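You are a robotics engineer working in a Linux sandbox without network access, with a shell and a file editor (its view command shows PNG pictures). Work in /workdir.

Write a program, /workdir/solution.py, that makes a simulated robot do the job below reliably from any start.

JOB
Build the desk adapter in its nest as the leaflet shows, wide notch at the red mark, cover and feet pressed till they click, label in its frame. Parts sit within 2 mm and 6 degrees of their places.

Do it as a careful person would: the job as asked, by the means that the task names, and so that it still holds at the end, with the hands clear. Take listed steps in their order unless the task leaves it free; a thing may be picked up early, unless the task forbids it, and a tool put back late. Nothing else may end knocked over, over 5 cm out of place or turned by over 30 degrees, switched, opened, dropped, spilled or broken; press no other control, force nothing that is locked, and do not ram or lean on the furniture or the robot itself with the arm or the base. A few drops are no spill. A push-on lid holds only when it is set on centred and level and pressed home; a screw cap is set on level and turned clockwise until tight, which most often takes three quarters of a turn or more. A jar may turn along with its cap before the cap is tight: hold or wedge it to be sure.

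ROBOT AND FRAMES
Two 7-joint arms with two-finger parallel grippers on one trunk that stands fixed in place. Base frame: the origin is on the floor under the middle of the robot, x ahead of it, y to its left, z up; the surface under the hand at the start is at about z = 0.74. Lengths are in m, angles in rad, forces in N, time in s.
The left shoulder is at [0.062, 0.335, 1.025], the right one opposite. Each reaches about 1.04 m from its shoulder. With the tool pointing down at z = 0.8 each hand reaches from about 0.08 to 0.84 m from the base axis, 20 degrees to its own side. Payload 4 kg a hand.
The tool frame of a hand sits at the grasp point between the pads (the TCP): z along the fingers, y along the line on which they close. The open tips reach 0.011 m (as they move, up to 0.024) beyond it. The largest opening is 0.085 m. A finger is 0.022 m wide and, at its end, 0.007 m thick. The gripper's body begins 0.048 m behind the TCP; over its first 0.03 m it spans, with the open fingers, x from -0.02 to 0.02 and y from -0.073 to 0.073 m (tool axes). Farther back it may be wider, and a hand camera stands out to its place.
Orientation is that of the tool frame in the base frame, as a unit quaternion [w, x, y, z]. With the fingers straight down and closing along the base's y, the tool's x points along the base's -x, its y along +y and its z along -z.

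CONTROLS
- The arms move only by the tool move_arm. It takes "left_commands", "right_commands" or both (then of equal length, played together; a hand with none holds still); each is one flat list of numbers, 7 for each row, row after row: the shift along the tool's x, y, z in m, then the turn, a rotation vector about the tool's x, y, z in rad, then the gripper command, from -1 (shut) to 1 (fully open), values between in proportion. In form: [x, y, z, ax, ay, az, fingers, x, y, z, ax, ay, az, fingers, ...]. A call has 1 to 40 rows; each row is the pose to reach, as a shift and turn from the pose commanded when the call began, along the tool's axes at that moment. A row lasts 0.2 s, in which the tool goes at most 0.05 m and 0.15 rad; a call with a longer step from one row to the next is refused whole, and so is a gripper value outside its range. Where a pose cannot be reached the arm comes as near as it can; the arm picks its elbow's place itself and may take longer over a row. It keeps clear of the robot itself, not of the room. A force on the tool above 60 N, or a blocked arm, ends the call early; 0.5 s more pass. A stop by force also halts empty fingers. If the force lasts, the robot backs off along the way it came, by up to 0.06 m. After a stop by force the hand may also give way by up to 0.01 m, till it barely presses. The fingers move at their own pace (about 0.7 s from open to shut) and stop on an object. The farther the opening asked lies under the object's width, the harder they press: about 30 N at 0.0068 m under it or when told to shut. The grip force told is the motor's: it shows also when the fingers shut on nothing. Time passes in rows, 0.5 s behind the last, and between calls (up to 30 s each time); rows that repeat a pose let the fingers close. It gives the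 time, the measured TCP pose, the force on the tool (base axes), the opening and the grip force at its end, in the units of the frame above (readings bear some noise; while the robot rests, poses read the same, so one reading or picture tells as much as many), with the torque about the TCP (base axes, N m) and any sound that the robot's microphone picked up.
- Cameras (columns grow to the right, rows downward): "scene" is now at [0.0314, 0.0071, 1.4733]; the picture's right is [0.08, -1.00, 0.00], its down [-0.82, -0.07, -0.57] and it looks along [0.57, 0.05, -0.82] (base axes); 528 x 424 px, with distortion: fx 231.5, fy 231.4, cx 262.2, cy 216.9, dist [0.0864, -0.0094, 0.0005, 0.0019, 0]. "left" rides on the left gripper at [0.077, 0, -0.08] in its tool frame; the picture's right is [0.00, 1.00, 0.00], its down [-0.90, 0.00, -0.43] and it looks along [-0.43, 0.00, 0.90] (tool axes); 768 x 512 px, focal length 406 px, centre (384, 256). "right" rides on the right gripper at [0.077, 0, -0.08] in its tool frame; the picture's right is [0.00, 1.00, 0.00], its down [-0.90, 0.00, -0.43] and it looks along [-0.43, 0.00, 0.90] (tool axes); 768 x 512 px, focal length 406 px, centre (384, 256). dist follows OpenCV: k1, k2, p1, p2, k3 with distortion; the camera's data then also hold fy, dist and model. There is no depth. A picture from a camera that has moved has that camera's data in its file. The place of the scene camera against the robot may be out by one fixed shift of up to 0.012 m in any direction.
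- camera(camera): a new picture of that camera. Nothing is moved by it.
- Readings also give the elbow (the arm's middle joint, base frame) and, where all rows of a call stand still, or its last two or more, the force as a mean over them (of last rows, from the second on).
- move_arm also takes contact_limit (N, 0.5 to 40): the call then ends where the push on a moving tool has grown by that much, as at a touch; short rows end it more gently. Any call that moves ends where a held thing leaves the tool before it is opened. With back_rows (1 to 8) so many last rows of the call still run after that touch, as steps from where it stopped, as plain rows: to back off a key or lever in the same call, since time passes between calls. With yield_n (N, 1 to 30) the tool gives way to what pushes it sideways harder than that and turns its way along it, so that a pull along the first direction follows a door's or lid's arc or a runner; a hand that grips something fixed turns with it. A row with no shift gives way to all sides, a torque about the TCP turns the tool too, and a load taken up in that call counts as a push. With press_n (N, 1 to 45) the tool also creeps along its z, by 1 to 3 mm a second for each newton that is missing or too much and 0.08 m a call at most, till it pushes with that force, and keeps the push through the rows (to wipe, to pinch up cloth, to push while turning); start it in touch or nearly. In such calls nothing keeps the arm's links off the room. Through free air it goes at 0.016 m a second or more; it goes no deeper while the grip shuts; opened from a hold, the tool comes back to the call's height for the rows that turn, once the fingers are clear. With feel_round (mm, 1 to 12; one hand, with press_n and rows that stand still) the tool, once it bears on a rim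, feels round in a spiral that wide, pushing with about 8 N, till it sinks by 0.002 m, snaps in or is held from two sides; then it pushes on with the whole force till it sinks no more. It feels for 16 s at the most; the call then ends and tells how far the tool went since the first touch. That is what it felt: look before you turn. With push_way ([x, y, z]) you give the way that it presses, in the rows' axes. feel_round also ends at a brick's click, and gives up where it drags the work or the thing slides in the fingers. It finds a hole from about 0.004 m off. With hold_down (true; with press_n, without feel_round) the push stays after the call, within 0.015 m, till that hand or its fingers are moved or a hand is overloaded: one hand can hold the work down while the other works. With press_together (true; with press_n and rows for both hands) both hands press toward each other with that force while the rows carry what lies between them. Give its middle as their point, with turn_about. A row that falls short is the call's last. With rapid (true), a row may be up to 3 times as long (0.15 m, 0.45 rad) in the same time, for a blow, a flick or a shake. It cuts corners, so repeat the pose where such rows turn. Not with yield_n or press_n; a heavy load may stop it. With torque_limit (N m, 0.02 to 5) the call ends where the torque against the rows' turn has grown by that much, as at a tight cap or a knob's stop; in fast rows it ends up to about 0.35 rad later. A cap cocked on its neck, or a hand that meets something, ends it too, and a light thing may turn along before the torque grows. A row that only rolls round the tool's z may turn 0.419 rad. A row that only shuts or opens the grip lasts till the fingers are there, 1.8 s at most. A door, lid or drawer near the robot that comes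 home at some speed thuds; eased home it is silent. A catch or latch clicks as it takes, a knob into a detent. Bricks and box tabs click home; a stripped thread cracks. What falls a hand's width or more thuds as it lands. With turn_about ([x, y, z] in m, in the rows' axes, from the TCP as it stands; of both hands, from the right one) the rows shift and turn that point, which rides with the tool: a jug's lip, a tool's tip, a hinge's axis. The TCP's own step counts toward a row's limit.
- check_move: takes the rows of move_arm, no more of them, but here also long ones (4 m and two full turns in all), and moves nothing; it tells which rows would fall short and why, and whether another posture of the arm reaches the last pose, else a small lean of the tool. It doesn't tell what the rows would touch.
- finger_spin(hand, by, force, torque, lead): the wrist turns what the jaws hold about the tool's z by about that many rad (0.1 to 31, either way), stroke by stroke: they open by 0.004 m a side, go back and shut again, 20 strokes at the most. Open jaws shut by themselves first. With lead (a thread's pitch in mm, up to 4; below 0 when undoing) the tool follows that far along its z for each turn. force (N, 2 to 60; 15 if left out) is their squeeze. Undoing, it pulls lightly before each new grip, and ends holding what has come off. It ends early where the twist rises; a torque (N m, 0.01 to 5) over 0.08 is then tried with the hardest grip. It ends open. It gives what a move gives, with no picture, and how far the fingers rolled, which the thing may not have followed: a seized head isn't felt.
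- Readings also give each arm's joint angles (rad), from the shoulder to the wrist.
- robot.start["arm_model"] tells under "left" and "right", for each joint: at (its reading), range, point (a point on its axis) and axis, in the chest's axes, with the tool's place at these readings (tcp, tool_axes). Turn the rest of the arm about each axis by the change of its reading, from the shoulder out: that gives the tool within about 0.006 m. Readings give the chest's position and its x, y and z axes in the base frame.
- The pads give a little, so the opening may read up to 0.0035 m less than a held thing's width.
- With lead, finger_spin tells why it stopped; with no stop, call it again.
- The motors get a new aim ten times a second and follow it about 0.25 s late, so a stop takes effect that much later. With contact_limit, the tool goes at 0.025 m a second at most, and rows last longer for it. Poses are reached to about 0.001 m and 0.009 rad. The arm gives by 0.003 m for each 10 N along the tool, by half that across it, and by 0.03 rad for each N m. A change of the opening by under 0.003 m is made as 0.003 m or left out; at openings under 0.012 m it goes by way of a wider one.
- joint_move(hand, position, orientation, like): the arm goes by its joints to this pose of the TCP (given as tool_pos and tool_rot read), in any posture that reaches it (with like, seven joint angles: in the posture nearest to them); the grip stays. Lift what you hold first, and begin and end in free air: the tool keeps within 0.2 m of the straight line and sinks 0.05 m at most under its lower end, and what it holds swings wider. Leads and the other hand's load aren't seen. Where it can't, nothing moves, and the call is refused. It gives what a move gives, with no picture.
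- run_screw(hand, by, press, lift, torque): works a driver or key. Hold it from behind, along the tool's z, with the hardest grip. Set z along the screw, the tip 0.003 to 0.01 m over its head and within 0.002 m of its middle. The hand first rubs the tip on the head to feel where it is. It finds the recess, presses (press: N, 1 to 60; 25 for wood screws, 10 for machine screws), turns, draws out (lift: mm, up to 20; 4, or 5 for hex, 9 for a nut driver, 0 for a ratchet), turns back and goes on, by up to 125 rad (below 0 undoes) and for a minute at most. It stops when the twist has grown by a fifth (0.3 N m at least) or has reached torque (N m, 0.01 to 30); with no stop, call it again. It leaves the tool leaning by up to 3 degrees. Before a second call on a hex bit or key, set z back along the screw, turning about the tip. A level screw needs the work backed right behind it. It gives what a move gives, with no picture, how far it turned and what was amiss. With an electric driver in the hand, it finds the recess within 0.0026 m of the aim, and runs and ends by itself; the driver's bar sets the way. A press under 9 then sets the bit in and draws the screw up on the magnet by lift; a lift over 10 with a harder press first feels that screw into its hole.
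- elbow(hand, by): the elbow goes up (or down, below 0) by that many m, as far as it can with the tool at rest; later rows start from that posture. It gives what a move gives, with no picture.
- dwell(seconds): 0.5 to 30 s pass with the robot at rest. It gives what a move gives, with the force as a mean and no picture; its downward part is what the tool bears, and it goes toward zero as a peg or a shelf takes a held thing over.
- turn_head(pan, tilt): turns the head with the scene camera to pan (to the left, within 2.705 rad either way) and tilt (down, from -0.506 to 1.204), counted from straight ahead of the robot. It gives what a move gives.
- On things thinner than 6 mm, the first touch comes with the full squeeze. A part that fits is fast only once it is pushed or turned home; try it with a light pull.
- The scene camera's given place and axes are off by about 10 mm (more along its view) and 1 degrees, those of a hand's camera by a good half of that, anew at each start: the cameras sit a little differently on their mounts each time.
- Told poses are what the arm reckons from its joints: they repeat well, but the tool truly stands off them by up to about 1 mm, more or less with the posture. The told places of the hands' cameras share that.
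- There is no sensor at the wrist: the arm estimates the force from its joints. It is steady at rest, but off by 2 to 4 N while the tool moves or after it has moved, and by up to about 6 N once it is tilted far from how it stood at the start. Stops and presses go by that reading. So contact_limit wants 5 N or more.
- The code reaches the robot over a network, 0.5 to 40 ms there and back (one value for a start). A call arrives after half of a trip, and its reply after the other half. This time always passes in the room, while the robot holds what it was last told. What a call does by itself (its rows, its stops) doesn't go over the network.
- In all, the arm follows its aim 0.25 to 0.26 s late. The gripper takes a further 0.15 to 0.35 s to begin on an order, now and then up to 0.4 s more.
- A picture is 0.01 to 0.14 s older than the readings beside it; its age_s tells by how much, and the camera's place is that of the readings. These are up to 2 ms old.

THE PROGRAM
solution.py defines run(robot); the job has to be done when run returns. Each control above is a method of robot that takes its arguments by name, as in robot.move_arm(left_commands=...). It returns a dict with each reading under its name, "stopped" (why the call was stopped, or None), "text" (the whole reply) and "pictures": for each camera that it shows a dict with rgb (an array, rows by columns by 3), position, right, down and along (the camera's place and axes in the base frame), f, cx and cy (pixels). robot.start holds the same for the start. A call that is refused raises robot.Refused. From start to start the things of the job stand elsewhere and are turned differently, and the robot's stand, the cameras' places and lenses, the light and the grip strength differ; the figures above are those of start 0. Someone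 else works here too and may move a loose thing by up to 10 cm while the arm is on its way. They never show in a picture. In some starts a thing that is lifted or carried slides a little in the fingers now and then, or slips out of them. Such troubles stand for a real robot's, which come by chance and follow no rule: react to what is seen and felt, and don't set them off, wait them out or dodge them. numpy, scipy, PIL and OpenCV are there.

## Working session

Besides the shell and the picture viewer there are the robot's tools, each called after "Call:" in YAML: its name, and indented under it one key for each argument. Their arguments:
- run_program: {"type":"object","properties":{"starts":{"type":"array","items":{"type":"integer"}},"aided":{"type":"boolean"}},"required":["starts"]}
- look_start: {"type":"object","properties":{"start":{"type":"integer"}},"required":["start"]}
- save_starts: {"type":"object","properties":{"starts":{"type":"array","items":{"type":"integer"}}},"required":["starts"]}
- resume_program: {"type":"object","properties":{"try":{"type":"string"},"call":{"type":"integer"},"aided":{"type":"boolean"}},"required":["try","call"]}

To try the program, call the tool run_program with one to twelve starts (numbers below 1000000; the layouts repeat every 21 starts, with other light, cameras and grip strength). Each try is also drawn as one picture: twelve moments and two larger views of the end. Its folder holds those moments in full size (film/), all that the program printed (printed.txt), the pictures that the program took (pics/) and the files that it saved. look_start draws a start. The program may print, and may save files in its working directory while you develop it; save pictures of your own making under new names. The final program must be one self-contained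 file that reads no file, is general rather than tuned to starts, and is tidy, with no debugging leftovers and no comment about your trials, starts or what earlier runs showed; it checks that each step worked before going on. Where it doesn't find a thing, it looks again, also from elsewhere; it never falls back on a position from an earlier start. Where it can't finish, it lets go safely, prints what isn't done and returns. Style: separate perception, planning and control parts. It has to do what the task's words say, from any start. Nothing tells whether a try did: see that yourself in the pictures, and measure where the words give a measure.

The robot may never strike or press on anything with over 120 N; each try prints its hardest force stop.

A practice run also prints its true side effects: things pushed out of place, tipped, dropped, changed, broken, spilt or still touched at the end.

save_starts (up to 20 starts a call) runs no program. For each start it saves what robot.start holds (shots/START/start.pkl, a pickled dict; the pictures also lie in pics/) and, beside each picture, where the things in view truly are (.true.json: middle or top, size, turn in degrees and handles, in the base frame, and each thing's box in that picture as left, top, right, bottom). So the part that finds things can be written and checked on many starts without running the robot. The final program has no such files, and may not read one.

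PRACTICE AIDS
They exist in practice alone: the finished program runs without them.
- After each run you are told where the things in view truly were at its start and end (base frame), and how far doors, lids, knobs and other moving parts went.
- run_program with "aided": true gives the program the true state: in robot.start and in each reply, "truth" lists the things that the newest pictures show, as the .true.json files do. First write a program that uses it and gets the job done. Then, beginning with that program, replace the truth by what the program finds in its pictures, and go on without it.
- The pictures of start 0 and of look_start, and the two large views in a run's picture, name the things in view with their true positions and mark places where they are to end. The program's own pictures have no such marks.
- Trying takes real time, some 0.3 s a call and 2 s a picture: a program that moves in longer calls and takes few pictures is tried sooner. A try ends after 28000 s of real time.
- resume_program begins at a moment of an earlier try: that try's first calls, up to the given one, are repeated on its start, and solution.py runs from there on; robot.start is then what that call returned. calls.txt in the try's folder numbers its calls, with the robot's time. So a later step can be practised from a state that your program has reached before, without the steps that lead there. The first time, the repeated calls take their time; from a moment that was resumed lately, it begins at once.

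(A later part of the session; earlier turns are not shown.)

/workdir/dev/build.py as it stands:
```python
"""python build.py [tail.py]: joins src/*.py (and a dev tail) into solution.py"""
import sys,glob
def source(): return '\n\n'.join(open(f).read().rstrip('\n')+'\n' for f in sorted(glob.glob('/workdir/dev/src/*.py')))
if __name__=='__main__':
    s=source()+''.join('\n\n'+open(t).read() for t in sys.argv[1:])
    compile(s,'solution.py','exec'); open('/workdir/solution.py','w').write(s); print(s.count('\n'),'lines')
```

```bash
cd /workdir/dev; cat src/60_arm.py src/61_hands.py
```

```text
# ========================================================================================= Control

STIFFNESS = 2.3 / MM  # N for each m that a tool which bears on something is told to go deeper


class Slipped(Exception):
    """The held thing has left the fingers."""

    def __init__(self, arm, thing):
        super().__init__(f'the {thing.kind.name} slipped out of the fingers')
        self.arm, self.thing = arm, thing


class Arm:
    """One arm: the pose last commanded (`aim`), its readings, what it holds (`load`), and its moves."""

    def __init__(self, robot, side):
        self.robot, self.side = robot, side
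        self.linkage = Linkage(robot.start, side)
        self.offset, self.opening, self.mount = np.zeros(3), WIDEST, MOUNT
        self.load, self.clicked, self.way_out = None, False, EZ
        self.read(robot.start)
        told = carry(inv(self.pose @ MOUNT), np.array(robot.start['pictures'][side]['position']))
        self.told_mount = MOUNT @ frame(EZ * told[2])  # the told place varies along the line of sight
        self.first_picture = self.picture(robot.start)
        self.aim = self.pose

    def calibrate(self, pictures):
        """Finds the camera's true place on the hand from the fingers in these pictures, and corrects them."""
        steps = [step_between(MOUNT, mount) for mount in map(camera_mount, pictures) if mount is not None]
        if steps:
            self.mount = stepped(MOUNT, np.median(steps, 0))
        for picture in pictures:
            picture.pose = picture.tool @ self.mount
        return bool(steps)

    def read(self, reply):
        w, x, y, z = reply[self.side + '_tool_rot']
        point = np.array(reply[self.side + '_tool_pos']) + self.offset
        self.stands_at(frame(point, Rotation.from_quat([x, y, z, w]).as_matrix()))
        self.width, self.force = reply[self.side + '_width'], np.array(reply[self.side + '_wrist_force'])
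        self.joints, self.elbow = reply[self.side + '_joint angles'], np.array(reply[self.side + '_elbow'])
        self.roll = (self.joints[4] + self.joints[6]) * self.linkage.sense
        self.stopped = reply['stopped']
        self.clicked |= bool(re.search('heard:.*(snap|click)', reply['text']))

    def picture(self, reply=None):
        """A picture from this hand. The camera's data also tell the tool's pose more finely than the readings."""
        data = (reply or self.robot.camera(camera=self.side))['pictures'][self.side]
        u, _, vt = np.linalg.svd(np.stack([data['right'], data['down'], data['along']], 1))
        tool = frame(data['position'], u @ vt) @ inv(self.told_mount)
        self.offset = self.offset + tool[:3, 3] - self.pose[:3, 3]
        self.stands_at(tool)
        return Picture(data, tool, self.mount, self.width)

    def stands_at(self, pose):
        self.pose = pose
        if self.load:
            self.load.thing.T = pose @ self.load.pose

    @property
    def tangled(self):
        """Whether the elbow has sunk or the wrist has turned over, so that the arm can't reach what it should."""
        return self.elbow[2] < self.linkage.elbow(self.pose)[2] - 0.08 or self.overturned

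    @property
    def overturned(self):
        return abs(self.joints[4]) > 1.7

    @property
    def elbow_down(self):
        """Whether the elbow is on its way down to the bench."""
        return self.tangled and self.elbow[2] < self.linkage.shoulder[2]

    def holds(self, width):
        """Whether the opening is that of a thing of this width, given that the pads give a little."""
        return abs(self.width - width + 1.5 * MM) < 3.5 * MM

    def send(self, poses, **options):
        """One call of move_arm. Returns whether the arm came to the last pose."""
        order = float(np.clip(2 * self.opening / WIDEST - 1, -1, 1))
        rows = [float(value) for T in poses for value in (*step_between(self.aim, T), order)]
        reply = self.robot.move_arm(**{self.side + '_commands': rows}, **options)
        self.read(reply)
        distance, angle = gap_between(self.pose, poses[-1])
        there = not self.stopped and distance < 4 * MM and angle < 0.04
        if self.stopped or 'out of reach' in reply['text']:  # that leaves the pose commanded at the tool
            self.aim = self.pose
        elif 'contact_limit' in options or there and 'press_n' not in options:
            self.aim = poses[-1]
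        else:  # a push leaves it as much deeper as the arm gives
            self.aim = raised(self.pose, -max(0, self.force[2]) / STIFFNESS)
        if self.load and ('left the tool' in (self.stopped or '') or not self.holds(self.load.width)):
            lost, self.load = self.load.thing, None
            raise Slipped(self, lost)
        return there

    def follow(self, way, speed=0.22, spin=0.7):
        """Goes through these poses at up to `speed` m/s and `spin` rad/s, easing in and out."""
        way = [self.aim, *way]
        effort = [max(d / (0.2 * speed), a / (0.2 * spin), 1e-6) for d, a in map(gap_between, way, way[1:])]
        marks = np.r_[0, np.cumsum(effort)]
        count = int(np.ceil(marks[-1])) + 1
        while True:
            paces = np.minimum(np.minimum(np.arange(1, count + 1), np.arange(count, 0, -1) - 0.6) / 2.5, 1.0)
            if paces.sum() >= marks[-1]:
                break
            count += 1
        places = np.interp(np.cumsum(paces) * marks[-1] / paces.sum(), marks, np.arange(len(way)))
        rows = [blend(way[k], way[k + 1], s - k) for s in places for k in [min(int(s), len(way) - 2)]]
        while rows:  # the tool is tilted in stages, with an eye on the elbow
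            many = next((k for k, T in enumerate(rows[:40])
                         if gap_between(self.aim, T)[1] > 2.9 or tilt_of(inv(self.aim) @ T) > 0.45), 40)
            if not self.send(rows[:many]) or self.elbow_down:
                return False
            rows = rows[many:]
        return True

    def unfold(self, T):
        """Goes to T by the joints, ending with the elbow up. Only for free air."""
        x, y, z, w = Rotation.from_matrix(T[:3, :3]).as_quat().tolist()
        try:
            self.read(self.robot.joint_move(hand=self.side, position=T[:3, 3].tolist(), orientation=[w, x, y, z],
                                            like=self.linkage.angles(T)))
        except self.robot.Refused:
            return False
        self.aim = self.pose
        return not self.stopped

    def probe(self, way, limit=6.0, speed=0.015):
        """Goes slowly through these poses, stopping at a touch. Returns whether it got to the last untouched."""
        rows = []
        for A, B in zip([self.aim, *way], way):
            distance, angle = gap_between(A, B)
            count = int(np.clip(np.ceil(max(distance / (0.2 * speed), angle / 0.03)), 1, 40 // len(way)))
            rows += [blend(A, B, (k + 1) / count) for k in range(count)]
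        return self.send(rows, contact_limit=limit)

    @property
    def lag(self):
        """How far the tool stands off the pose commanded, as a step in its own axes."""
        return step_between(self.pose, self.aim)

    @property
    def eased(self):
        """The pose to command so that the tool stays where it is and no longer bears down."""
        return raised(self.aim, max(0, self.pose[2, 3] - self.aim[2, 3]))

    def grip(self, opening):
        self.opening = opening
        self.send([self.aim])

    def rest(self, rows=2):
        self.send([self.aim] * rows)

    def push(self, force, **options):
        """Pushes straight down with this force for a moment."""
        self.send([self.aim] * 8, press_n=force, push_way=(-self.aim[2, :3]).tolist(), **options)

    def feel_in(self, wide, force):
        """Feels round, `wide` mm at most, for the way down, and pushes on with this force."""
        self.send([self.aim] * 2, press_n=force, feel_round=wide, push_way=(-self.aim[2, :3]).tolist())
SQUEEZE = 7 * MM  # how far under a thing's width the jaws are told to close


class Hands:
    """Both arms at work: one moves while the other waits aside."""

    def __init__(self, robot, bench):
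        self.arms = {side: Arm(robot, side) for side in ('left', 'right')}
        self.bench, self.planner = bench, Planner(bench, {side: arm.linkage for side, arm in self.arms.items()})
        self.last = self.arms['left']

    def travel(self, arm, T):
        """Goes to T over all that is known to stand in the way, and higher if it meets something else."""
        arm.way_out = EZ
        for attempt in range(3):
            if arm.tangled and (attempt or arm.overturned or not arm.load):
                clear = arm.linkage.within(raised(arm.aim, max(0, self.bench.level + 0.24 - arm.aim[2, 3])))
                arm.follow([clear], speed=0.12)
                arm.unfold(self.planner.rest_pose(arm.side))
            if arm.follow(self.planner.way(arm, T, arm.load)):
                return True
            self.rise(arm, 0.03)
        return False

    def park(self, arm):
        T = self.planner.rest_pose(arm.side)
        if gap_between(arm.aim, T)[0] > 0.02:
            self.travel(arm, T)

    def go(self, arm, T, opening=None):
        for other in self.arms.values():
            if other is not arm:
                self.park(other)
        self.last, arm.opening = arm, arm.opening if opening is None else opening
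        return self.travel(arm, T)

    def look(self, point, eyes):
        """A picture of the point from one of these eye points, by the hand that is nearer; None if none gets there."""
        arms = sorted(self.arms.values(), key=lambda arm: norm(arm.linkage.shoulder - point) - 0.08 * (arm is self.last))
        arm, T = self.planner.view(point, eyes, arms)
        if arm is None:
            return None
        self.go(arm, T, WIDEST)
        return arm.picture()

    def rise(self, arm, height=HOVER, speed=0.08):
        arm.follow([arm.linkage.within(frame(height * arm.way_out) @ arm.eased)], speed=speed)

    def let_go(self, arm):
        arm.load = None
        if arm.pose[2, 3] > arm.aim[2, 3] + 3 * MM:
            arm.follow([raised(arm.eased, -1.5 * MM)], speed=0.05)
        arm.grip(min(WIDEST, arm.width + 6 * MM))
        self.rise(arm)

    def come_down(self, arm, T, over, sink=0.0):
        """Goes down to T, or up to `sink` lower, feeling its way from this height over it. Returns whether it got there."""
        arm.follow([frame(over * arm.way_out) @ T], speed=0.08)
        if not arm.probe([raised(stepped(T, arm.lag), -sink)], 7, 0.015 if sink else 0.025):
            return arm.pose[2, 3] < T[2, 3] + 1.5 * MM
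        if gap_between(arm.pose, T)[0] > MM and not sink:
            arm.follow([stepped(T, arm.lag)])
        return True

    def reach_for(self, arm, move):
        """Comes down round the thing, after a last look at it. Returns whether it is between the open fingers."""
        thing, bench, way = move.thing, self.bench, way_out(move.take, move.slanted)
        self.go(arm, arm.linkage.within(frame(HOVER * way) @ move.take), move.opening)
        arm.way_out, picture = way, arm.picture()
        bench.update([picture])
        seen = judge(picture, thing.kind, move.start, 5 * MM, 0.1 if thing.kind.alike else 0, bench.screens(thing))
        if seen.score > LEAST_SCORE - 0.1 and gap_between(seen.T, move.start)[0] < 6 * MM:
            thing.T = move.start = seen.T
        elif bench.hidden(thing, picture.eye) < 0.5:
            return False
        if thing not in bench.things or self.planner.room(move.take, move.opening, thing, slanted=move.slanted) < -MM:
            return False
        tips = balls_at(move.take, hand_balls(round(move.width, 3)))[:, 2].min()
        shallow = thing.top - tips < 4 * MM or thing.kind is FOOT and tilt_of(thing.T) > 2
        sink = tips - thing.bottom + 2.5 * MM if shallow else 0.0  # there the tips have to go right down
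        if not self.come_down(arm, move.take, max(0.01, thing.top + 0.03 - move.take[2, 3]), sink):
            self.rise(arm)
            return False
        return True

    def pick_up(self, move):
        """Grips the thing and lifts it. Returns whether it has it."""
        arm = self.arms[move.side]
        if not self.reach_for(arm, move):
            return False
        arm.grip(0.0 if move.rough else move.width - SQUEEZE)
        width = max(arm.width + 1.5 * MM, 7 * MM) if move.rough else move.width
        if not arm.holds(width):
            self.let_go(arm)
            return False
        picture = arm.picture()
        arm.load = Load(move.thing, width, frame(step_between(arm.pose, move.take)[:3] * [1, 0, 1]) @ inv(move.grip))
        if not move.rough:
            arm.load.first_sight(picture, self.bench.screens(move.thing))
        self.rise(arm, HOVER if move.slanted else 0.015, 0.05)
        return True

    def rake(self, rake):
        arm = self.arms[rake.side]
        self.go(arm, arm.linkage.within(raised(rake.begin, HOVER)), rake.opening)
        if self.come_down(arm, rake.begin, 0.03):
            arm.probe([rake.end], 10, 0.025)
            pulled = (arm.pose - rake.begin)[:3, 3] * [1, 1, 0]
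            arm.follow([frame(-unit(pulled) * 6 * MM) @ arm.aim], speed=0.05)
            rake.thing.T = frame(pulled - unit(pulled) * 8 * MM) @ rake.thing.T
        self.rise(arm)

    def sight_load(self, arm):
        picture = arm.picture()
        arm.load.sight(picture, self.bench.screens(arm.load.thing))
        return picture

    def lay_down(self, arm, goal):
        """Sets the held thing down on the bench."""
        self.go(arm, raised(goal @ inv(arm.load.pose), 0.03))
        self.sight_load(arm)
        thing, T = arm.load.thing, goal @ inv(arm.load.pose)
        arm.follow([raised(T, 8 * MM)], speed=0.05)
        arm.probe([raised(stepped(T, arm.lag), -2 * MM)], 5)
        self.let_go(arm)
        thing.T = raised(thing.T, self.bench.level - thing.bottom)

    def put_aside(self, arm):
        """Gets rid of the held thing: on a bare spot of the bench if it can, else gently where it is."""
        goal = self.planner.put_aside(arm.side, arm.load)
        if goal is not None:
            self.lay_down(arm, goal)
        else:
            arm.probe([raised(arm.aim, -0.12)], 5, 0.025)
            self.let_go(arm)

    def sight_both(self, arm, step):
        """Sees the held thing and the nest in one picture. Returns the thing's place."""
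        sight_work(self.bench, self.sight_load(arm))
        return self.bench.place_for(step, near=arm.load.thing.T)

    def line_up(self, arm, step, height):
        """Steers the held thing by sight to this height over its place. Returns the tool's aim for the place itself.

        Returns None if the hand doesn't get there, or the thing has slid so far that the fingers would find no room.
        """
        lags = []
        for _ in range(5):
            T = self.sight_both(arm, step) @ inv(arm.load.pose)
            lags.append(arm.lag)
            aim = stepped(T, np.mean(lags, 0))
            if not self.planner.can_reach(arm.side, raised(T, step.spare), arm.load.width, arm.load.thing):
                return None
            if len(lags) == 2:
                return aim
            if not arm.follow([raised(aim, height)], speed=0.03):
                lags.clear()
        return None

    def still_over(self, arm, step):
        """How far the held thing stands over its place (0 once it has clicked); whether it has gone in with one end;
        and how far it stands aside."""
        if arm.clicked:
            return 0.0, False, 0.0
        place = self.sight_both(arm, step)
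        height, off = proud(step.kind.shape, arm.load.thing.T, place), (arm.load.thing.T - place)[:3, 3]
        return height, height > off[2] + 1.5 * MM, norm(off[:2])

    def lower_in(self, arm, step):
        """Lowers the held thing and pushes it home. Where it catches, lifts it a little to aim anew, or feels round.

        Returns whether it is down.
        """
        wall = self.bench.the(step.base).T[:3, :3] @ step.wall
        course = [(step.entry + 2 * MM, -wall), (step.entry - MM, -wall), (step.entry / 2, wall), (-2 * MM, 0 * wall)]
        height, spare = step.entry + 4 * MM, step.snap + step.spare
        for attempt in range(6):
            aim = self.line_up(arm, step, height + 3 * MM)
            if aim is None:
                return False
            arm.probe([frame(shift + EZ * z) @ aim for z, shift in course if z < height], 7, 0.01)
            height, leans, aside = self.still_over(arm, step)
            for _ in range(2):
                if height > spare and step.guided and (attempt or leans):
                    arm.feel_in(2, 13)
                    height = self.still_over(arm, step)[0]
            down = height < spare and (step.guided or aside < (0.8 + 0.15 * attempt) * MM)
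            if down and step.press and not arm.clicked:
                arm.push(step.press)
                height = min(height, self.still_over(arm, step)[0])
                down, spare = height < step.snap + 0.6 * MM, max(height - 0.5 * MM, step.snap + 0.6 * MM)
            if down:
                return True
            height = max(height, 2 * MM)
            self.rise(arm, 3 * MM, 0.03)
        return False

    def set_in(self, arm, step, goal):
        """Sets the held thing in its place and lets go. Returns False, still holding it, if it won't go down."""
        arm.clicked = False
        if not self.go(arm, raised(goal @ inv(arm.load.pose), step.entry + 0.015)) or not self.lower_in(arm, step):
            self.rise(arm, step.entry + 0.01, 0.03)
            return False
        self.let_go(arm)
        return True

    def press(self, point, force):
        """Presses down on a point with shut finger tips. Returns whether something clicked."""
        side, T = self.planner.pressing(point)
        arm = self.arms[side]
        arm.clicked = False
        self.go(arm, raised(T, 0.025), 0.0)
        arm.follow([raised(T, 7 * MM)], speed=0.08)
        arm.probe([raised(stepped(T, arm.lag), -6 * MM)], 6, 0.01)
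        arm.push(force)
        self.rise(arm)
        return arm.clicked

    def stand_clear(self):
        """Sets down whatever is still held, and takes both hands away from the work."""
        for arm in sorted(self.arms.values(), key=lambda arm: arm is not self.last):
            with suppress(Slipped, arm.robot.Refused):
                if arm.load and arm.load.thing.kind is not LABEL:
                    self.put_aside(arm)
            with suppress(Slipped, arm.robot.Refused):
                self.park(arm)
```

```bash
cd /workdir/dev; cat src/62_label.py src/80_job.py
```

```text
class Labelling:
    """Both hands at the label. One carries it by an edge. The other watches, and pins it down, since its glue
    holds on to the lower finger. Once it lies flat it sticks, so it has to be right before it is let go."""

    def __init__(self, hands, label, pinch):
        self.hands, self.bench, self.label, self.pinch = hands, hands.bench, label, pinch
        self.arm, self.watcher = hands.arms[pinch.side], hands.arms[pinch.watcher]

    @property
    def screens(self):
        return [(finger_shape(round(self.arm.width, 4)), self.arm.pose, 2.5 * MM)]

    def sight(self):
        """Sees the label through the watcher's camera. Returns the picture, or None if it doesn't show the label."""
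        picture = self.watcher.picture()
        T = sight_label(picture, self.label.T, 8 * MM, self.screens)
        if T is None:
            return None
        self.label.T = T
        if self.arm.load:
            self.arm.load.pose = inv(self.arm.pose) @ T
        return picture

    def watch(self, T):
        self.watcher.opening = 0.0
        return self.hands.travel(self.watcher, self.pinch.watching(T))

    def take(self):
        """Pinches the label where it overhangs the feeder, and draws it off. Returns whether it came."""
        arm, pinch, label = self.arm, self.pinch, self.label
        ready = backed(label.T @ pinch.grip, 0.04)
        self.hands.park(self.watcher)
        self.hands.park(arm)
        arm.opening = pinch.opening
        if not (arm.unfold(arm.linkage.within(raised(ready, 0.15))) and self.watch(label.T) and self.sight()):
            return False
        arm.follow([raised(ready, 0.04)], speed=0.12)
        if not (arm.probe([ready], 7, 0.025) and self.sight() and arm.probe([stepped(label.T @ pinch.grip, arm.lag)], 7, 0.025)):
            arm.follow([frame(EZ * (arm.aim - ready)[2, 3]) @ ready], speed=0.05)
            return False
        arm.grip(0.0)
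        arm.load = Load(label, 0.0, inv(pinch.grip))
        arm.follow([label.T @ frame(mm(0, -40, 12)) @ inv(label.T) @ arm.aim], speed=0.03)
        if not self.sight():
            arm.load = None
            arm.grip(pinch.opening)
        return arm.load is not None

    def bring(self):
        place = self.bench.place_for(LABEL_STEP)
        over = raised(self.pinch.slanted(place) @ inv(self.arm.load.pose), 0.02)
        self.hands.rise(self.watcher, 0.06, 0.2)
        self.arm.follow([raised(self.arm.aim, 0.025), raised(over, 0.045), over], speed=0.12)

    def set_down(self, lead):
        """Steers the label by sight till its far edge touches, `lead` off its place. Returns whether it was seen."""
        arm, bench, lags = self.arm, self.bench, []
        self.watch(bench.place_for(LABEL_STEP))
        for height in (7 * MM, 4 * MM, None):
            picture = self.sight()
            if picture is None:
                return False
            sight_work(bench, picture)
            lags.append(arm.lag)
            goal = self.pinch.slanted(stepped(bench.place_for(LABEL_STEP), lead))
            aim = stepped(goal @ inv(arm.load.pose), np.mean(lags[-2:], 0))
            if height:
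                arm.follow([raised(aim, height)], speed=0.03)
        arm.probe([raised(aim, -1.5 * MM)], 5, 0.005)
        return True

    def pin(self, force):
        """Holds the far edge down near the free end. Returns how far off the label would lie if let go, or None."""
        watcher, pinch, place = self.watcher, self.pinch, self.bench.place_for(LABEL_STEP)
        T = fingertip_on(carry(place, np.array(mm(-13.5 * pinch.edge, 14, 1.5))), pinch.watcher_axes(place))
        watcher.follow([raised(T, 0.025), raised(T, 7 * MM)], speed=0.06)
        watcher.probe([raised(stepped(T, watcher.lag), -5 * MM)], 5, 0.01)
        watcher.push(force, hold_down=True)
        picture = watcher.picture()
        sight_work(self.bench, picture)
        place = self.bench.place_for(LABEL_STEP)
        seen = sight_leaning(picture, pinch.slanted(place), place @ pinch.far, self.screens)
        if seen is None:
            return None
        edge = inv(place) @ seen @ pinch.far
        return step_between(frame(), flat(*edge[:2, 3], 0, yaw_of(edge)) @ inv(pinch.far)) + pinch.settling

    def peel(self):
        """Opens the jaws, so that the pinned end sinks flat, and slowly draws the finger from under the other end.

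        Returns whether the label stayed. If it came along, it is gripped again.
        """
        arm, load, self.arm.load = self.arm, self.arm.load, None
        arm.opening = 12 * MM
        arm.send([raised(arm.aim, 4.5 * MM)] * 4)
        arm.follow([frame(-0.015 * unit(arm.aim[:3, 2] * [1, 1, 0])) @ arm.aim], speed=0.01)
        seen = sight_label(self.watcher.picture(), raised(arm.pose @ load.pose, -6 * MM), 4 * MM, self.screens, 1.55)
        if seen is not None:
            arm.grip(0.0)
            arm.load, self.label.T = load, raised(seen, 6 * MM)
            return False
        arm.follow([backed(arm.aim, 0.025)], speed=0.05)
        self.hands.rise(self.watcher, 0.015, 0.03)
        self.label.T = self.bench.place_for(LABEL_STEP)
        return True

    def lay(self):
        """Pins the label in its frame, anew if it isn't true there, and lets it go. Returns whether it lies there."""
        lead, force = -self.pinch.settling, 10
        self.bring()
        for attempt in range(12):
            if not self.set_down(lead):
                return False
            off = self.pin(force)
            miss = 1.7 if off is None else norm([*off[:2] / (0.85 * MM), off[5] / (2.2 * DEG)])
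            if miss > 1 + 0.1 * attempt:
                lead = lead if off is None else lead - 0.4 * off
            elif self.peel():
                return True
            else:
                force += 4
            self.hands.rise(self.watcher, 0.025, 0.05)
            self.hands.rise(self.arm, 5 * MM, 0.03)
        return False

    def withdraw(self):
        """Takes both hands away, and turns the level one down again."""
        self.hands.rise(self.watcher)
        self.hands.park(self.watcher)
        self.hands.rise(self.arm, self.bench.level + 0.23 - self.arm.aim[2, 3], 0.15)
        self.arm.unfold(self.hands.planner.rest_pose(self.arm.side))
# ============================================================================================= Job

SURVEYS = (((0.72, 0.30), (0.48, 0.28), (0.60, 0.06), (0.72, -0.18), (0.48, -0.14)),
           ((0.80, 0.42), (0.60, 0.40), (0.40, 0.10), (0.78, 0.10), (0.60, -0.32), (0.40, -0.28)))
ALL_ROUND = np.arange(12) * 30 * DEG


class GaveUp(Exception):
    pass


class Job:
    def __init__(self, robot):
        self.bench = Bench()
        self.hands = Hands(robot, self.bench)
        self.surveys, self.to_do = 0, [*STEPS, LABEL_STEP]

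    def survey(self):
        """Looks the whole bench over, from other places than the last time."""
        pictures = {arm: [] if self.surveys else [arm.first_picture] for arm in self.hands.arms.values()}
        for x, y in SURVEYS[self.surveys % 2]:
            arm = self.hands.arms['left' if y > 0.05 else 'right']
            self.hands.go(arm, arm.linkage.within(frame((x - 0.036, y, self.bench.level + 0.27), hand_axes(0, 25 * DEG))), WIDEST)
            pictures[arm].append(arm.picture())
        if not self.surveys:
            for arm, own in pictures.items():
                arm.calibrate(own)
        self.bench.map_out(sum(pictures.values(), []), upset=[step.kind for step in STEPS if self.surveys])
        self.surveys += 1

    def look_from(self, point, slant, distance=0.17, headings=ALL_ROUND, earlier=(), thing=None):
        """A picture of the point, from another side than the earlier ones; None if no hand gets there."""
        for tilt, farther in ((slant, 0), (slant / 2, 0.03), (slant + 0.2, 0.08)):
            eyes = [point + (distance + farther) * (turn(EZ * heading) @ turn(EY * tilt) @ EZ) for heading in headings]
            eyes = [eye for eye in eyes if all(unit((eye - point)[:2]) @ unit((p.eye - point)[:2]) < 0.4 for p in earlier)]
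            picture = eyes and self.hands.look(point, self.bench.clearest(eyes, thing) if thing else eyes)
            if picture:
                return picture
        return None

    def look_about(self, kind, point):
        """Looks for a thing that was moved from this point, or has fallen near it."""
        bench, pictures = self.bench, []
        point, wanted = np.r_[point[:2], bench.level], bench.missing(kind)
        while len(pictures) < 2 and (picture := self.look_from(point, 20 * DEG, 0.26, earlier=pictures)):
            pictures.append(picture)
            bench.forget_moved([picture])
            bench.seek(pictures, upset=[kind])
            if bench.missing(kind) < wanted:
                return
        if kind.widths and len(pictures) == 2:
            bench.things += filter(None, [search_near(bench, kind, point, pictures)])

    def orient_cover(self, cover):
        """Finds the cover's wide notch by looking at its ends."""
        evidence = 0.0
        for end, aside in ((1, 0), (-1, 0), (1, 0.5), (-1, 0.5)):
            headings = yaw_of(cover.T) + end * np.pi / 2 + aside + grid((0.3, 0.3))[:, 0]
            picture = self.look_from(carry(cover.T, EY * end * 0.055), 42 * DEG, headings=headings)
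            if picture:
                evidence += notch_evidence(picture, judge(picture, COVER, cover.T, 4 * MM, 0).T)
            if end < 0 and abs(evidence) > 0.8:
                break
        cover.T, cover.margin = cover.T @ flat(0, 0, 0, np.pi * (evidence < 0)), abs(evidence)

    def look_close(self, thing, leniency):
        """Makes sure of a thing from near by. Returns whether it is there."""
        pictures, slant = [], (40 if thing.kind is FOOT or thing.fallen else 18) * DEG
        while len(pictures) < 3 and (picture := self.look_from(thing.middle, slant, earlier=pictures, thing=thing)):
            pictures.append(picture)
            seen = examine(self.bench, thing, pictures)
            thing.T, thing.score, thing.margin = seen.T, seen.score, seen.margin
            sure = seen.score > SURE_SCORE and (seen.margin > 0.05 or thing.kind is COVER)
            if len(pictures) > thing.fallen and (sure or seen.score < LEAST_SCORE - 0.15):
                break
        there = thing.score > SURE_SCORE - 0.05 - leniency and not self.bench.is_double(thing)
        if not there:
            self.bench.things.remove(thing)
            self.bench.mistaken.append(thing)
            self.look_about(thing.kind, thing.middle)
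        elif thing.kind is COVER:
            self.orient_cover(thing)
        elif thing.fallen and self.bench.carries(thing):
            self.bench.make_room(thing)
        return there

    def locate(self, kind):
        """A loose thing of this kind, just seen from near by; first any that lies on the work.

        The longer nothing better turns up, the poorer a likeness will do.
        """
        bench = self.bench
        for attempt in range(7):
            if not bench.loose(kind):
                self.survey()
            if not bench.loose(kind):
                bench.mistaken.clear()
                self.look_about(kind, bench.the(NEST).middle)
            thing = max(bench.loose(kind), key=lambda thing: (not bench.carries(thing), thing.score), default=None)
            if thing and self.look_close(thing, 0.025 * attempt):
                return thing
        raise GaveUp(f'the {kind.name} was not found')

    def check(self, arm, thing, step):
        """Looks whether the part sits in its place; if in doubt, from other sides too."""
        pictures, good = [], False
        arm.grip(WIDEST)
        picture = arm.picture()
        while picture:
            sight_work(self.bench, picture, pictures)
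            pictures.append(picture)
            good, fit = inspect(self.bench, thing, step, pictures)
            thing.T, thing.score = fit.T, fit.match
            picture = not good and len(pictures) < 3 and self.look_from(thing.middle, 30 * DEG, earlier=pictures, thing=thing)
        return good

    def is_home(self, thing, step):
        return sits_right(thing.kind, raised(thing.T, -step.snap), self.bench.place_for(step, thing.T))

    def confirm(self, thing, step, clicked):
        """Whether a part that was let go sits in its place. One that still has to click is pressed first."""
        good = self.check(self.hands.last, thing, step)
        for harder in (10, 15):
            if step.press and not clicked and self.is_home(thing, step):
                clicked = self.hands.press(carry(thing.T, EZ * thing.kind.shape.bounds[1, 2]), step.press + harder)
                good = self.check(self.hands.last, thing, step)
        if step.press:
            return clicked or good and proud(thing.kind.shape, thing.T, self.bench.place_for(step, thing.T)) < MM
        return good

    def carry_out(self, move, step):
        """Makes one move toward a step. Returns whether the step is done."""
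        hands, arm, thing = self.hands, self.hands.arms[move.side], move.thing
        if isinstance(move, Rake):
            hands.rake(move)
            self.find_again(thing)
        elif not hands.pick_up(move):
            thing.fallen, thing.missed = True, (*thing.missed, move.take)
            if thing not in self.bench.things:
                self.look_about(thing.kind, thing.middle)
            elif thing.score < SURE_SCORE:
                self.survey()
        elif not move.final:
            hands.lay_down(arm, move.goal)
            thing.laid, thing.missed = thing.T if tilt_of(move.goal) > 0.3 else None, ()
            thing.fallen |= thing.laid is not None
            if move.rough:
                self.find_again(thing)
        elif hands.set_in(arm, step, move.goal):
            thing.fallen = True
            return self.confirm(thing, step, arm.clicked)
        else:
            hands.put_aside(arm)
        return False

    def find_again(self, thing):
        self.bench.things.remove(thing)
        self.look_about(thing.kind, thing.middle)

    def advance(self, thing, step):
        """Does the next thing that brings this part to its place. Returns whether it is there."""
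        if self.is_home(thing, step) and self.confirm(thing, step, False):
            return True
        move = self.hands.planner.next_move(thing, step)
        try:
            return bool(move) and self.carry_out(move, step)
        except Slipped as slip:
            self.hands.rise(slip.arm)
            self.find_again(slip.thing)
            return False

    def do(self, step):
        for attempt in range(24):
            if attempt % 8 == 7:
                self.survey()
            thing = self.locate(step.kind)
            if self.advance(thing, step):
                thing.built = True
                return
        raise GaveUp(f'the {step.kind.name} could not be set in')

    def take_label(self):
        """Draws the label off the feeder. Returns the two hands at work with it."""
        bench = self.bench
        for _ in range(4):
            label = Thing(LABEL, self.locate(FEEDER).T @ LABEL_ON_FEEDER)
            bench.things.append(label)
            pinch = self.hands.planner.pinch(label, bench.place_for(LABEL_STEP))
            if pinch:
                work = Labelling(self.hands, label, pinch)
                if work.take():
                    return work
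                work.withdraw()
            bench.things.remove(label)
            self.survey()
        raise GaveUp('the label could not be taken off the feeder')

    def stick_label(self):
        work = self.take_label()
        try:
            laid = work.lay()
        finally:
            work.withdraw()
        if not laid:
            raise GaveUp('the label was lost on its way')
        for y in mm(18, 0, -18):
            self.hands.press(carry(work.label.T, y * EY + MM * EZ), 15)
        if not self.check(self.hands.last, work.label, LABEL_STEP):
            raise GaveUp('the label does not lie true in its frame')

    def build(self):
        self.survey()
        if not self.bench.is_complete():
            self.survey()
        while self.bench.missing(NEST):
            if self.surveys == 4:
                raise GaveUp('the nest was not found')
            self.survey()
        for step in STEPS:
            self.do(step)
            self.to_do.remove(step)
        self.stick_label()
        self.to_do.remove(LABEL_STEP)


def run(robot):
    job = Job(robot)
    try:
        job.build()
    except (GaveUp, Slipped, robot.Refused) as reason:
        print(f'Stopped: {reason}. Not done: {", ".join(step.kind.name for step in job.to_do)}.')
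    job.hands.stand_clear()
```

```bash
cd /workdir/dev; python build.py tail.py hooks.py m1.py; cat hooks.py m1.py tail.py | head -120
```

```text
2636 lines
_wrap(Arm,'picture',_pic)
_wrap(Arm,'calibrate',lambda r,a,p:_log('mount',a.side,r,_st(step_between(MOUNT,a.mount))))
_wrap(Job,'survey',lambda r,j:_log('survey','; '.join(_th(t) for t in j.bench.things if not t.built)))
_wrap(Job,'look_close',lambda r,j,t,l:_log('close',r,_th(t)))
_wrap(Job,'look_about',lambda r,j,k,p:_log('ABOUT','; '.join(_th(t) for t in j.bench.loose(k))))
_wrap(Slipped,'__init__',before=lambda s,a,t:_log('SLIP',_th(t)))
_wrap(Job,'do',before=lambda j,s:(_save(j,STEPS.index(s)),_log('=== STEP',STEPS.index(s),s.kind.name)))
_wrap(Planner,'next_move',lambda m,p,t,s:_log('plan',m and (('RAKE',m.side,m.begin[:3,3],m.end[:3,3]) if isinstance(m,Rake) else (m.side,'S-'*m.slanted+('final' if m.final else 'ROUGH' if m.rough else 'relay'),'lean %.0f/%.0f roll %.0f head %.0f open %.0f'%(np.arcsin(m.take[2,0])/DEG,np.arcsin((m.goal@m.grip)[2,0])/DEG,np.arcsin(m.take[2,1])/DEG,np.arctan2((m.goal@m.grip)[1,0],(m.goal@m.grip)[0,0])/DEG,(m.opening-m.width)*1e3)))))
_wrap(Hands,'pick_up',lambda r,h,m:_log('pick',r,'w %.1f'%(h.arms[m.side].width*1e3),_th(m.thing)))
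_f0=Load.take
def _tk(l,fit,p,o):
    b=p.tool@l.pose; c=frame(carry(b,EZ*l.thing.kind.hold[0]),p.tool[:3,:3]); first=l.marks is None; _f0(l,fit,p,o)
    _log(' held' if first else ' SLID','m%.2f'%fit.match,_st(step_between(c,fit.T@inv(b)@c)),'marks',len(l.marks[0]))
Load.take=_tk
_wrap(Load,'marks_kept',lambda r,l,p:setattr(l,'kept',r))
_wrap(globals(),'sight_nest',lambda r,*a:r or _log(' NEST NOT SEEN'))
_wrap(Hands,'sight_both',lambda r,h,a,s:_log(' miss',_st(step_between(r,a.load.thing.T)),'lag',(a.aim-a.pose)[:3,3]*1e3,'k%.2f'%a.load.kept,'base',_st(step_between(h.bench.the(NEST).T,h.bench.the(s.base).T))[[0,1,5]]))
_wrap(Hands,'press',lambda r,h,*k:_log('PRESS',r))
_wrap(Hands,'put_aside',before=lambda h,a:_log('ASIDE'))
_wrap(Hands,'set_in',lambda r,h,a,*k:_log('set_in',r,'click',a.clicked))
_wrap(Arm,'probe',lambda r,a,way,*k,**kw:_log(' probe',r,'F',a.force,'end',(a.pose-way[-1])[:3,3]*1e3))
def _in(r,b,t,s,ps):
    pl=b.place_for(s,near=r[1].T); fr=Fit(t.kind.shape,r[1].T,ps,FREELY,(8,5,3,2),b.screens(t)); sh=ps[-1].tint_shares(t.kind.shape,r[1].T,b.screens(t))
    _log('inspect',r[0],_st(step_between(pl,r[1].T)),'m%.2f'%r[1].match,'free',_st(step_between(pl,fr.T)),'m%.2f'%fr.match,'tint %.2f/%d'%(sh.mean() if len(sh) else -1,len(sh)))
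_wrap(globals(),'inspect',_in)
_wrap(globals(),'notch_evidence',lambda r,*a:_log(' notch %.2f'%r))
_wrap(Arm,'read',lambda r,a,rep:a.tangled and _log(' TANGLED',a.side,a.elbow,a.joints))
_wrap(Arm,'unfold',lambda r,a,T:_log(' UNFOLD',r,a.side,a.joints))
_wrap(Labelling,'take',lambda r,l:_log('L take',r,l.label.T[:3,3]*1e3,l.arm.load and _st(step_between(inv(l.pinch.grip),l.arm.load.pose))))
_wrap(Labelling,'sight',lambda r,l:r or _log('L NOT SEEN'))
_wrap(Labelling,'set_down',lambda r,l,lead:_log('L down',r,'lead',_st(lead)[[0,1,5]],'at',_st(step_between(l.pinch.slanted(l.bench.place_for(LABEL_STEP)),l.label.T))))
_wrap(Labelling,'peel',lambda r,l:_log('L peel',r))
_wrap(Labelling,'pin',lambda r,l,f:_log('L pin',r is not None and _st(r)[[0,1,5]],'F',l.watcher.force))
_wrap(Job,'stick_label',before=lambda j:(_save(j,12),_log('=== LABEL')))
_run=run
def run(robot):
    import sys
    global REC,START
    out=sys.stdout; sys.stdout=open('log.txt','w',buffering=1); t0=time.time(); REC=_Rec(robot); START=robot.start
    _wrap(Job,'build',before=lambda j:JOB.append(j))
    try: _run(REC)
    except Exception: traceback.print_exc(file=sys.stdout); print(traceback.format_exc()[-300:],file=out)
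    sys.stdout=out; L=open('log.txt').read().split('\n')
    print('real %.0f'%(time.time()-t0),'todo',len(JOB[0].to_do),*[l for l in L if l.startswith('Stopped')],'slips',sum('SLIP' in l for l in L),'aside',sum('ASIDE' in l for l in L),'about',sum('ABOUT' in l for l in L),'surveys',JOB[0].surveys)
# ---- dev tail: logging, snapshots
import pickle,copyreg,functools,time,os,traceback,glob
np.set_printoptions(precision=2,suppress=True,linewidth=200)
_K={k.name:k for k in globals().copy().values() if isinstance(k,Kind)}
class _Rec:
    def __init__(s,r,n=0): s._r,s.n,s.start,s.Refused,s.last,s.truth,s.np=r,n,r.start,r.Refused,r.start,r.start.get('truth'),0
    def __getattr__(s,k):
        f=getattr(s._r,k)
        def g(**kw):
            s.n+=1; r=f(**kw); s.last=r if 'clock' in r else s.last
            if r.get('truth'): s.truth=r['truth']
            ex=[l for l in r['text'].split('\n') if l.strip() and not l.startswith(('left_','right_','clock','chest','head '))and k!='camera']
            ex=[l for l in ex if not l.startswith(_QUIET)]
            if ex or r['stopped']: print('      #%d %s %s'%(s.n,{a:b for a,b in kw.items() if 'commands' not in a and a not in('push_way','like','orientation','position')},' | '.join(ex)[:330] or r['stopped']))
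            return r
        return g
_QUIET=('left joints allow','right joints allow')
def _log(*a): print('%4d %5.0f'%(REC.n,REC.last['clock']),*a)
def _st(s): return np.r_[s[:3]*1e3,s[3:]/DEG]
def _wrap(o,name,after=None,before=None):
    f=o[name] if isinstance(o,dict) else getattr(o,name)
    def g(*a,**k):
        if before: before(*a,**k)
        r=f(*a,**k)
        if after: after(r,*a,**k)
        return r
    o.__setitem__(name,g) if isinstance(o,dict) else setattr(o,name,g)
def _th(t): return '%s %s y%.0f t%.0f s%.2f m%.2f'%(t.kind.name.split()[-1],t.T[:3,3]*1e3,yaw_of(t.T)/DEG,tilt_of(t.T)/DEG,t.score,t.margin)
def _pic(r,arm,reply=None):
    r.n=REC.n
    with open('p%04d.pk'%REC.n if reply is None else 'p0000%s.pk'%arm.side,'wb') as f:
        pickle.dump(dict(jpg=cv2.imencode('.png',r.rgb)[1],f=r.f,c=r.centre+0.5,tool=r.tool,mount=arm.mount,width=arm.width,side=arm.side,things=[(t.kind.name,t.T,t.built) for t in JOB[0].bench.things] if JOB else []),f)
JOB=[]
def _save(job,i):
    b=job.bench
    pickle.dump(dict(n=REC.n,i=i,level=b.level,bare=b.bare,fix=[(s.bounds,T) for s,T in b.fixtures],things=[(t.kind.name,t.T,t.score,t.margin,t.built) for t in b.things],surveys=job.surveys,last=job.hands.last.side,
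        arms={k:dict(mount=a.mount,aim=a.aim,offset=a.offset,opening=a.opening) for k,a in job.hands.arms.items()},start={k:v for k,v in START.items() if k in('arm_model','chest position')}),open('snap%02d.pk'%i,'wb'))
def _load(robot,f):
    global REC,START
    d=pickle.load(open(f,'rb')); REC=_Rec(robot,d['n']); START=dict(robot.start); START.update(d['start'])
    START['pictures']={k:robot.camera(camera=k)['pictures'][k] for k in('left','right')}; REC.n+=2; REC.start=START
    job=Job(REC); b=job.bench; b.level,b.bare,job.surveys=d['level'],d['bare'],d['surveys']; job.hands.last=job.hands.arms[d['last']]
    b.fixtures=[(box_shape('pink',*(bd[1]*1e3)),T) for bd,T in d['fix']]; b.things=[Thing(_K[n],*r) for n,*r in d['things']]
    for k,a in job.hands.arms.items(): a.__dict__.update(d['arms'][k])
    JOB[:]=[job]; return job,d['i']
def _begin(robot):
    global REC,START
    REC=_Rec(robot); START=robot.start; job=Job(REC); JOB[:]=[job]; return job
def _truth(*names): return [(t['name'].split()[-1],t['centre'],t['yaw'],t['tilt']) for t in REC.truth or [] if any(n in t['name'] for n in names)]
```

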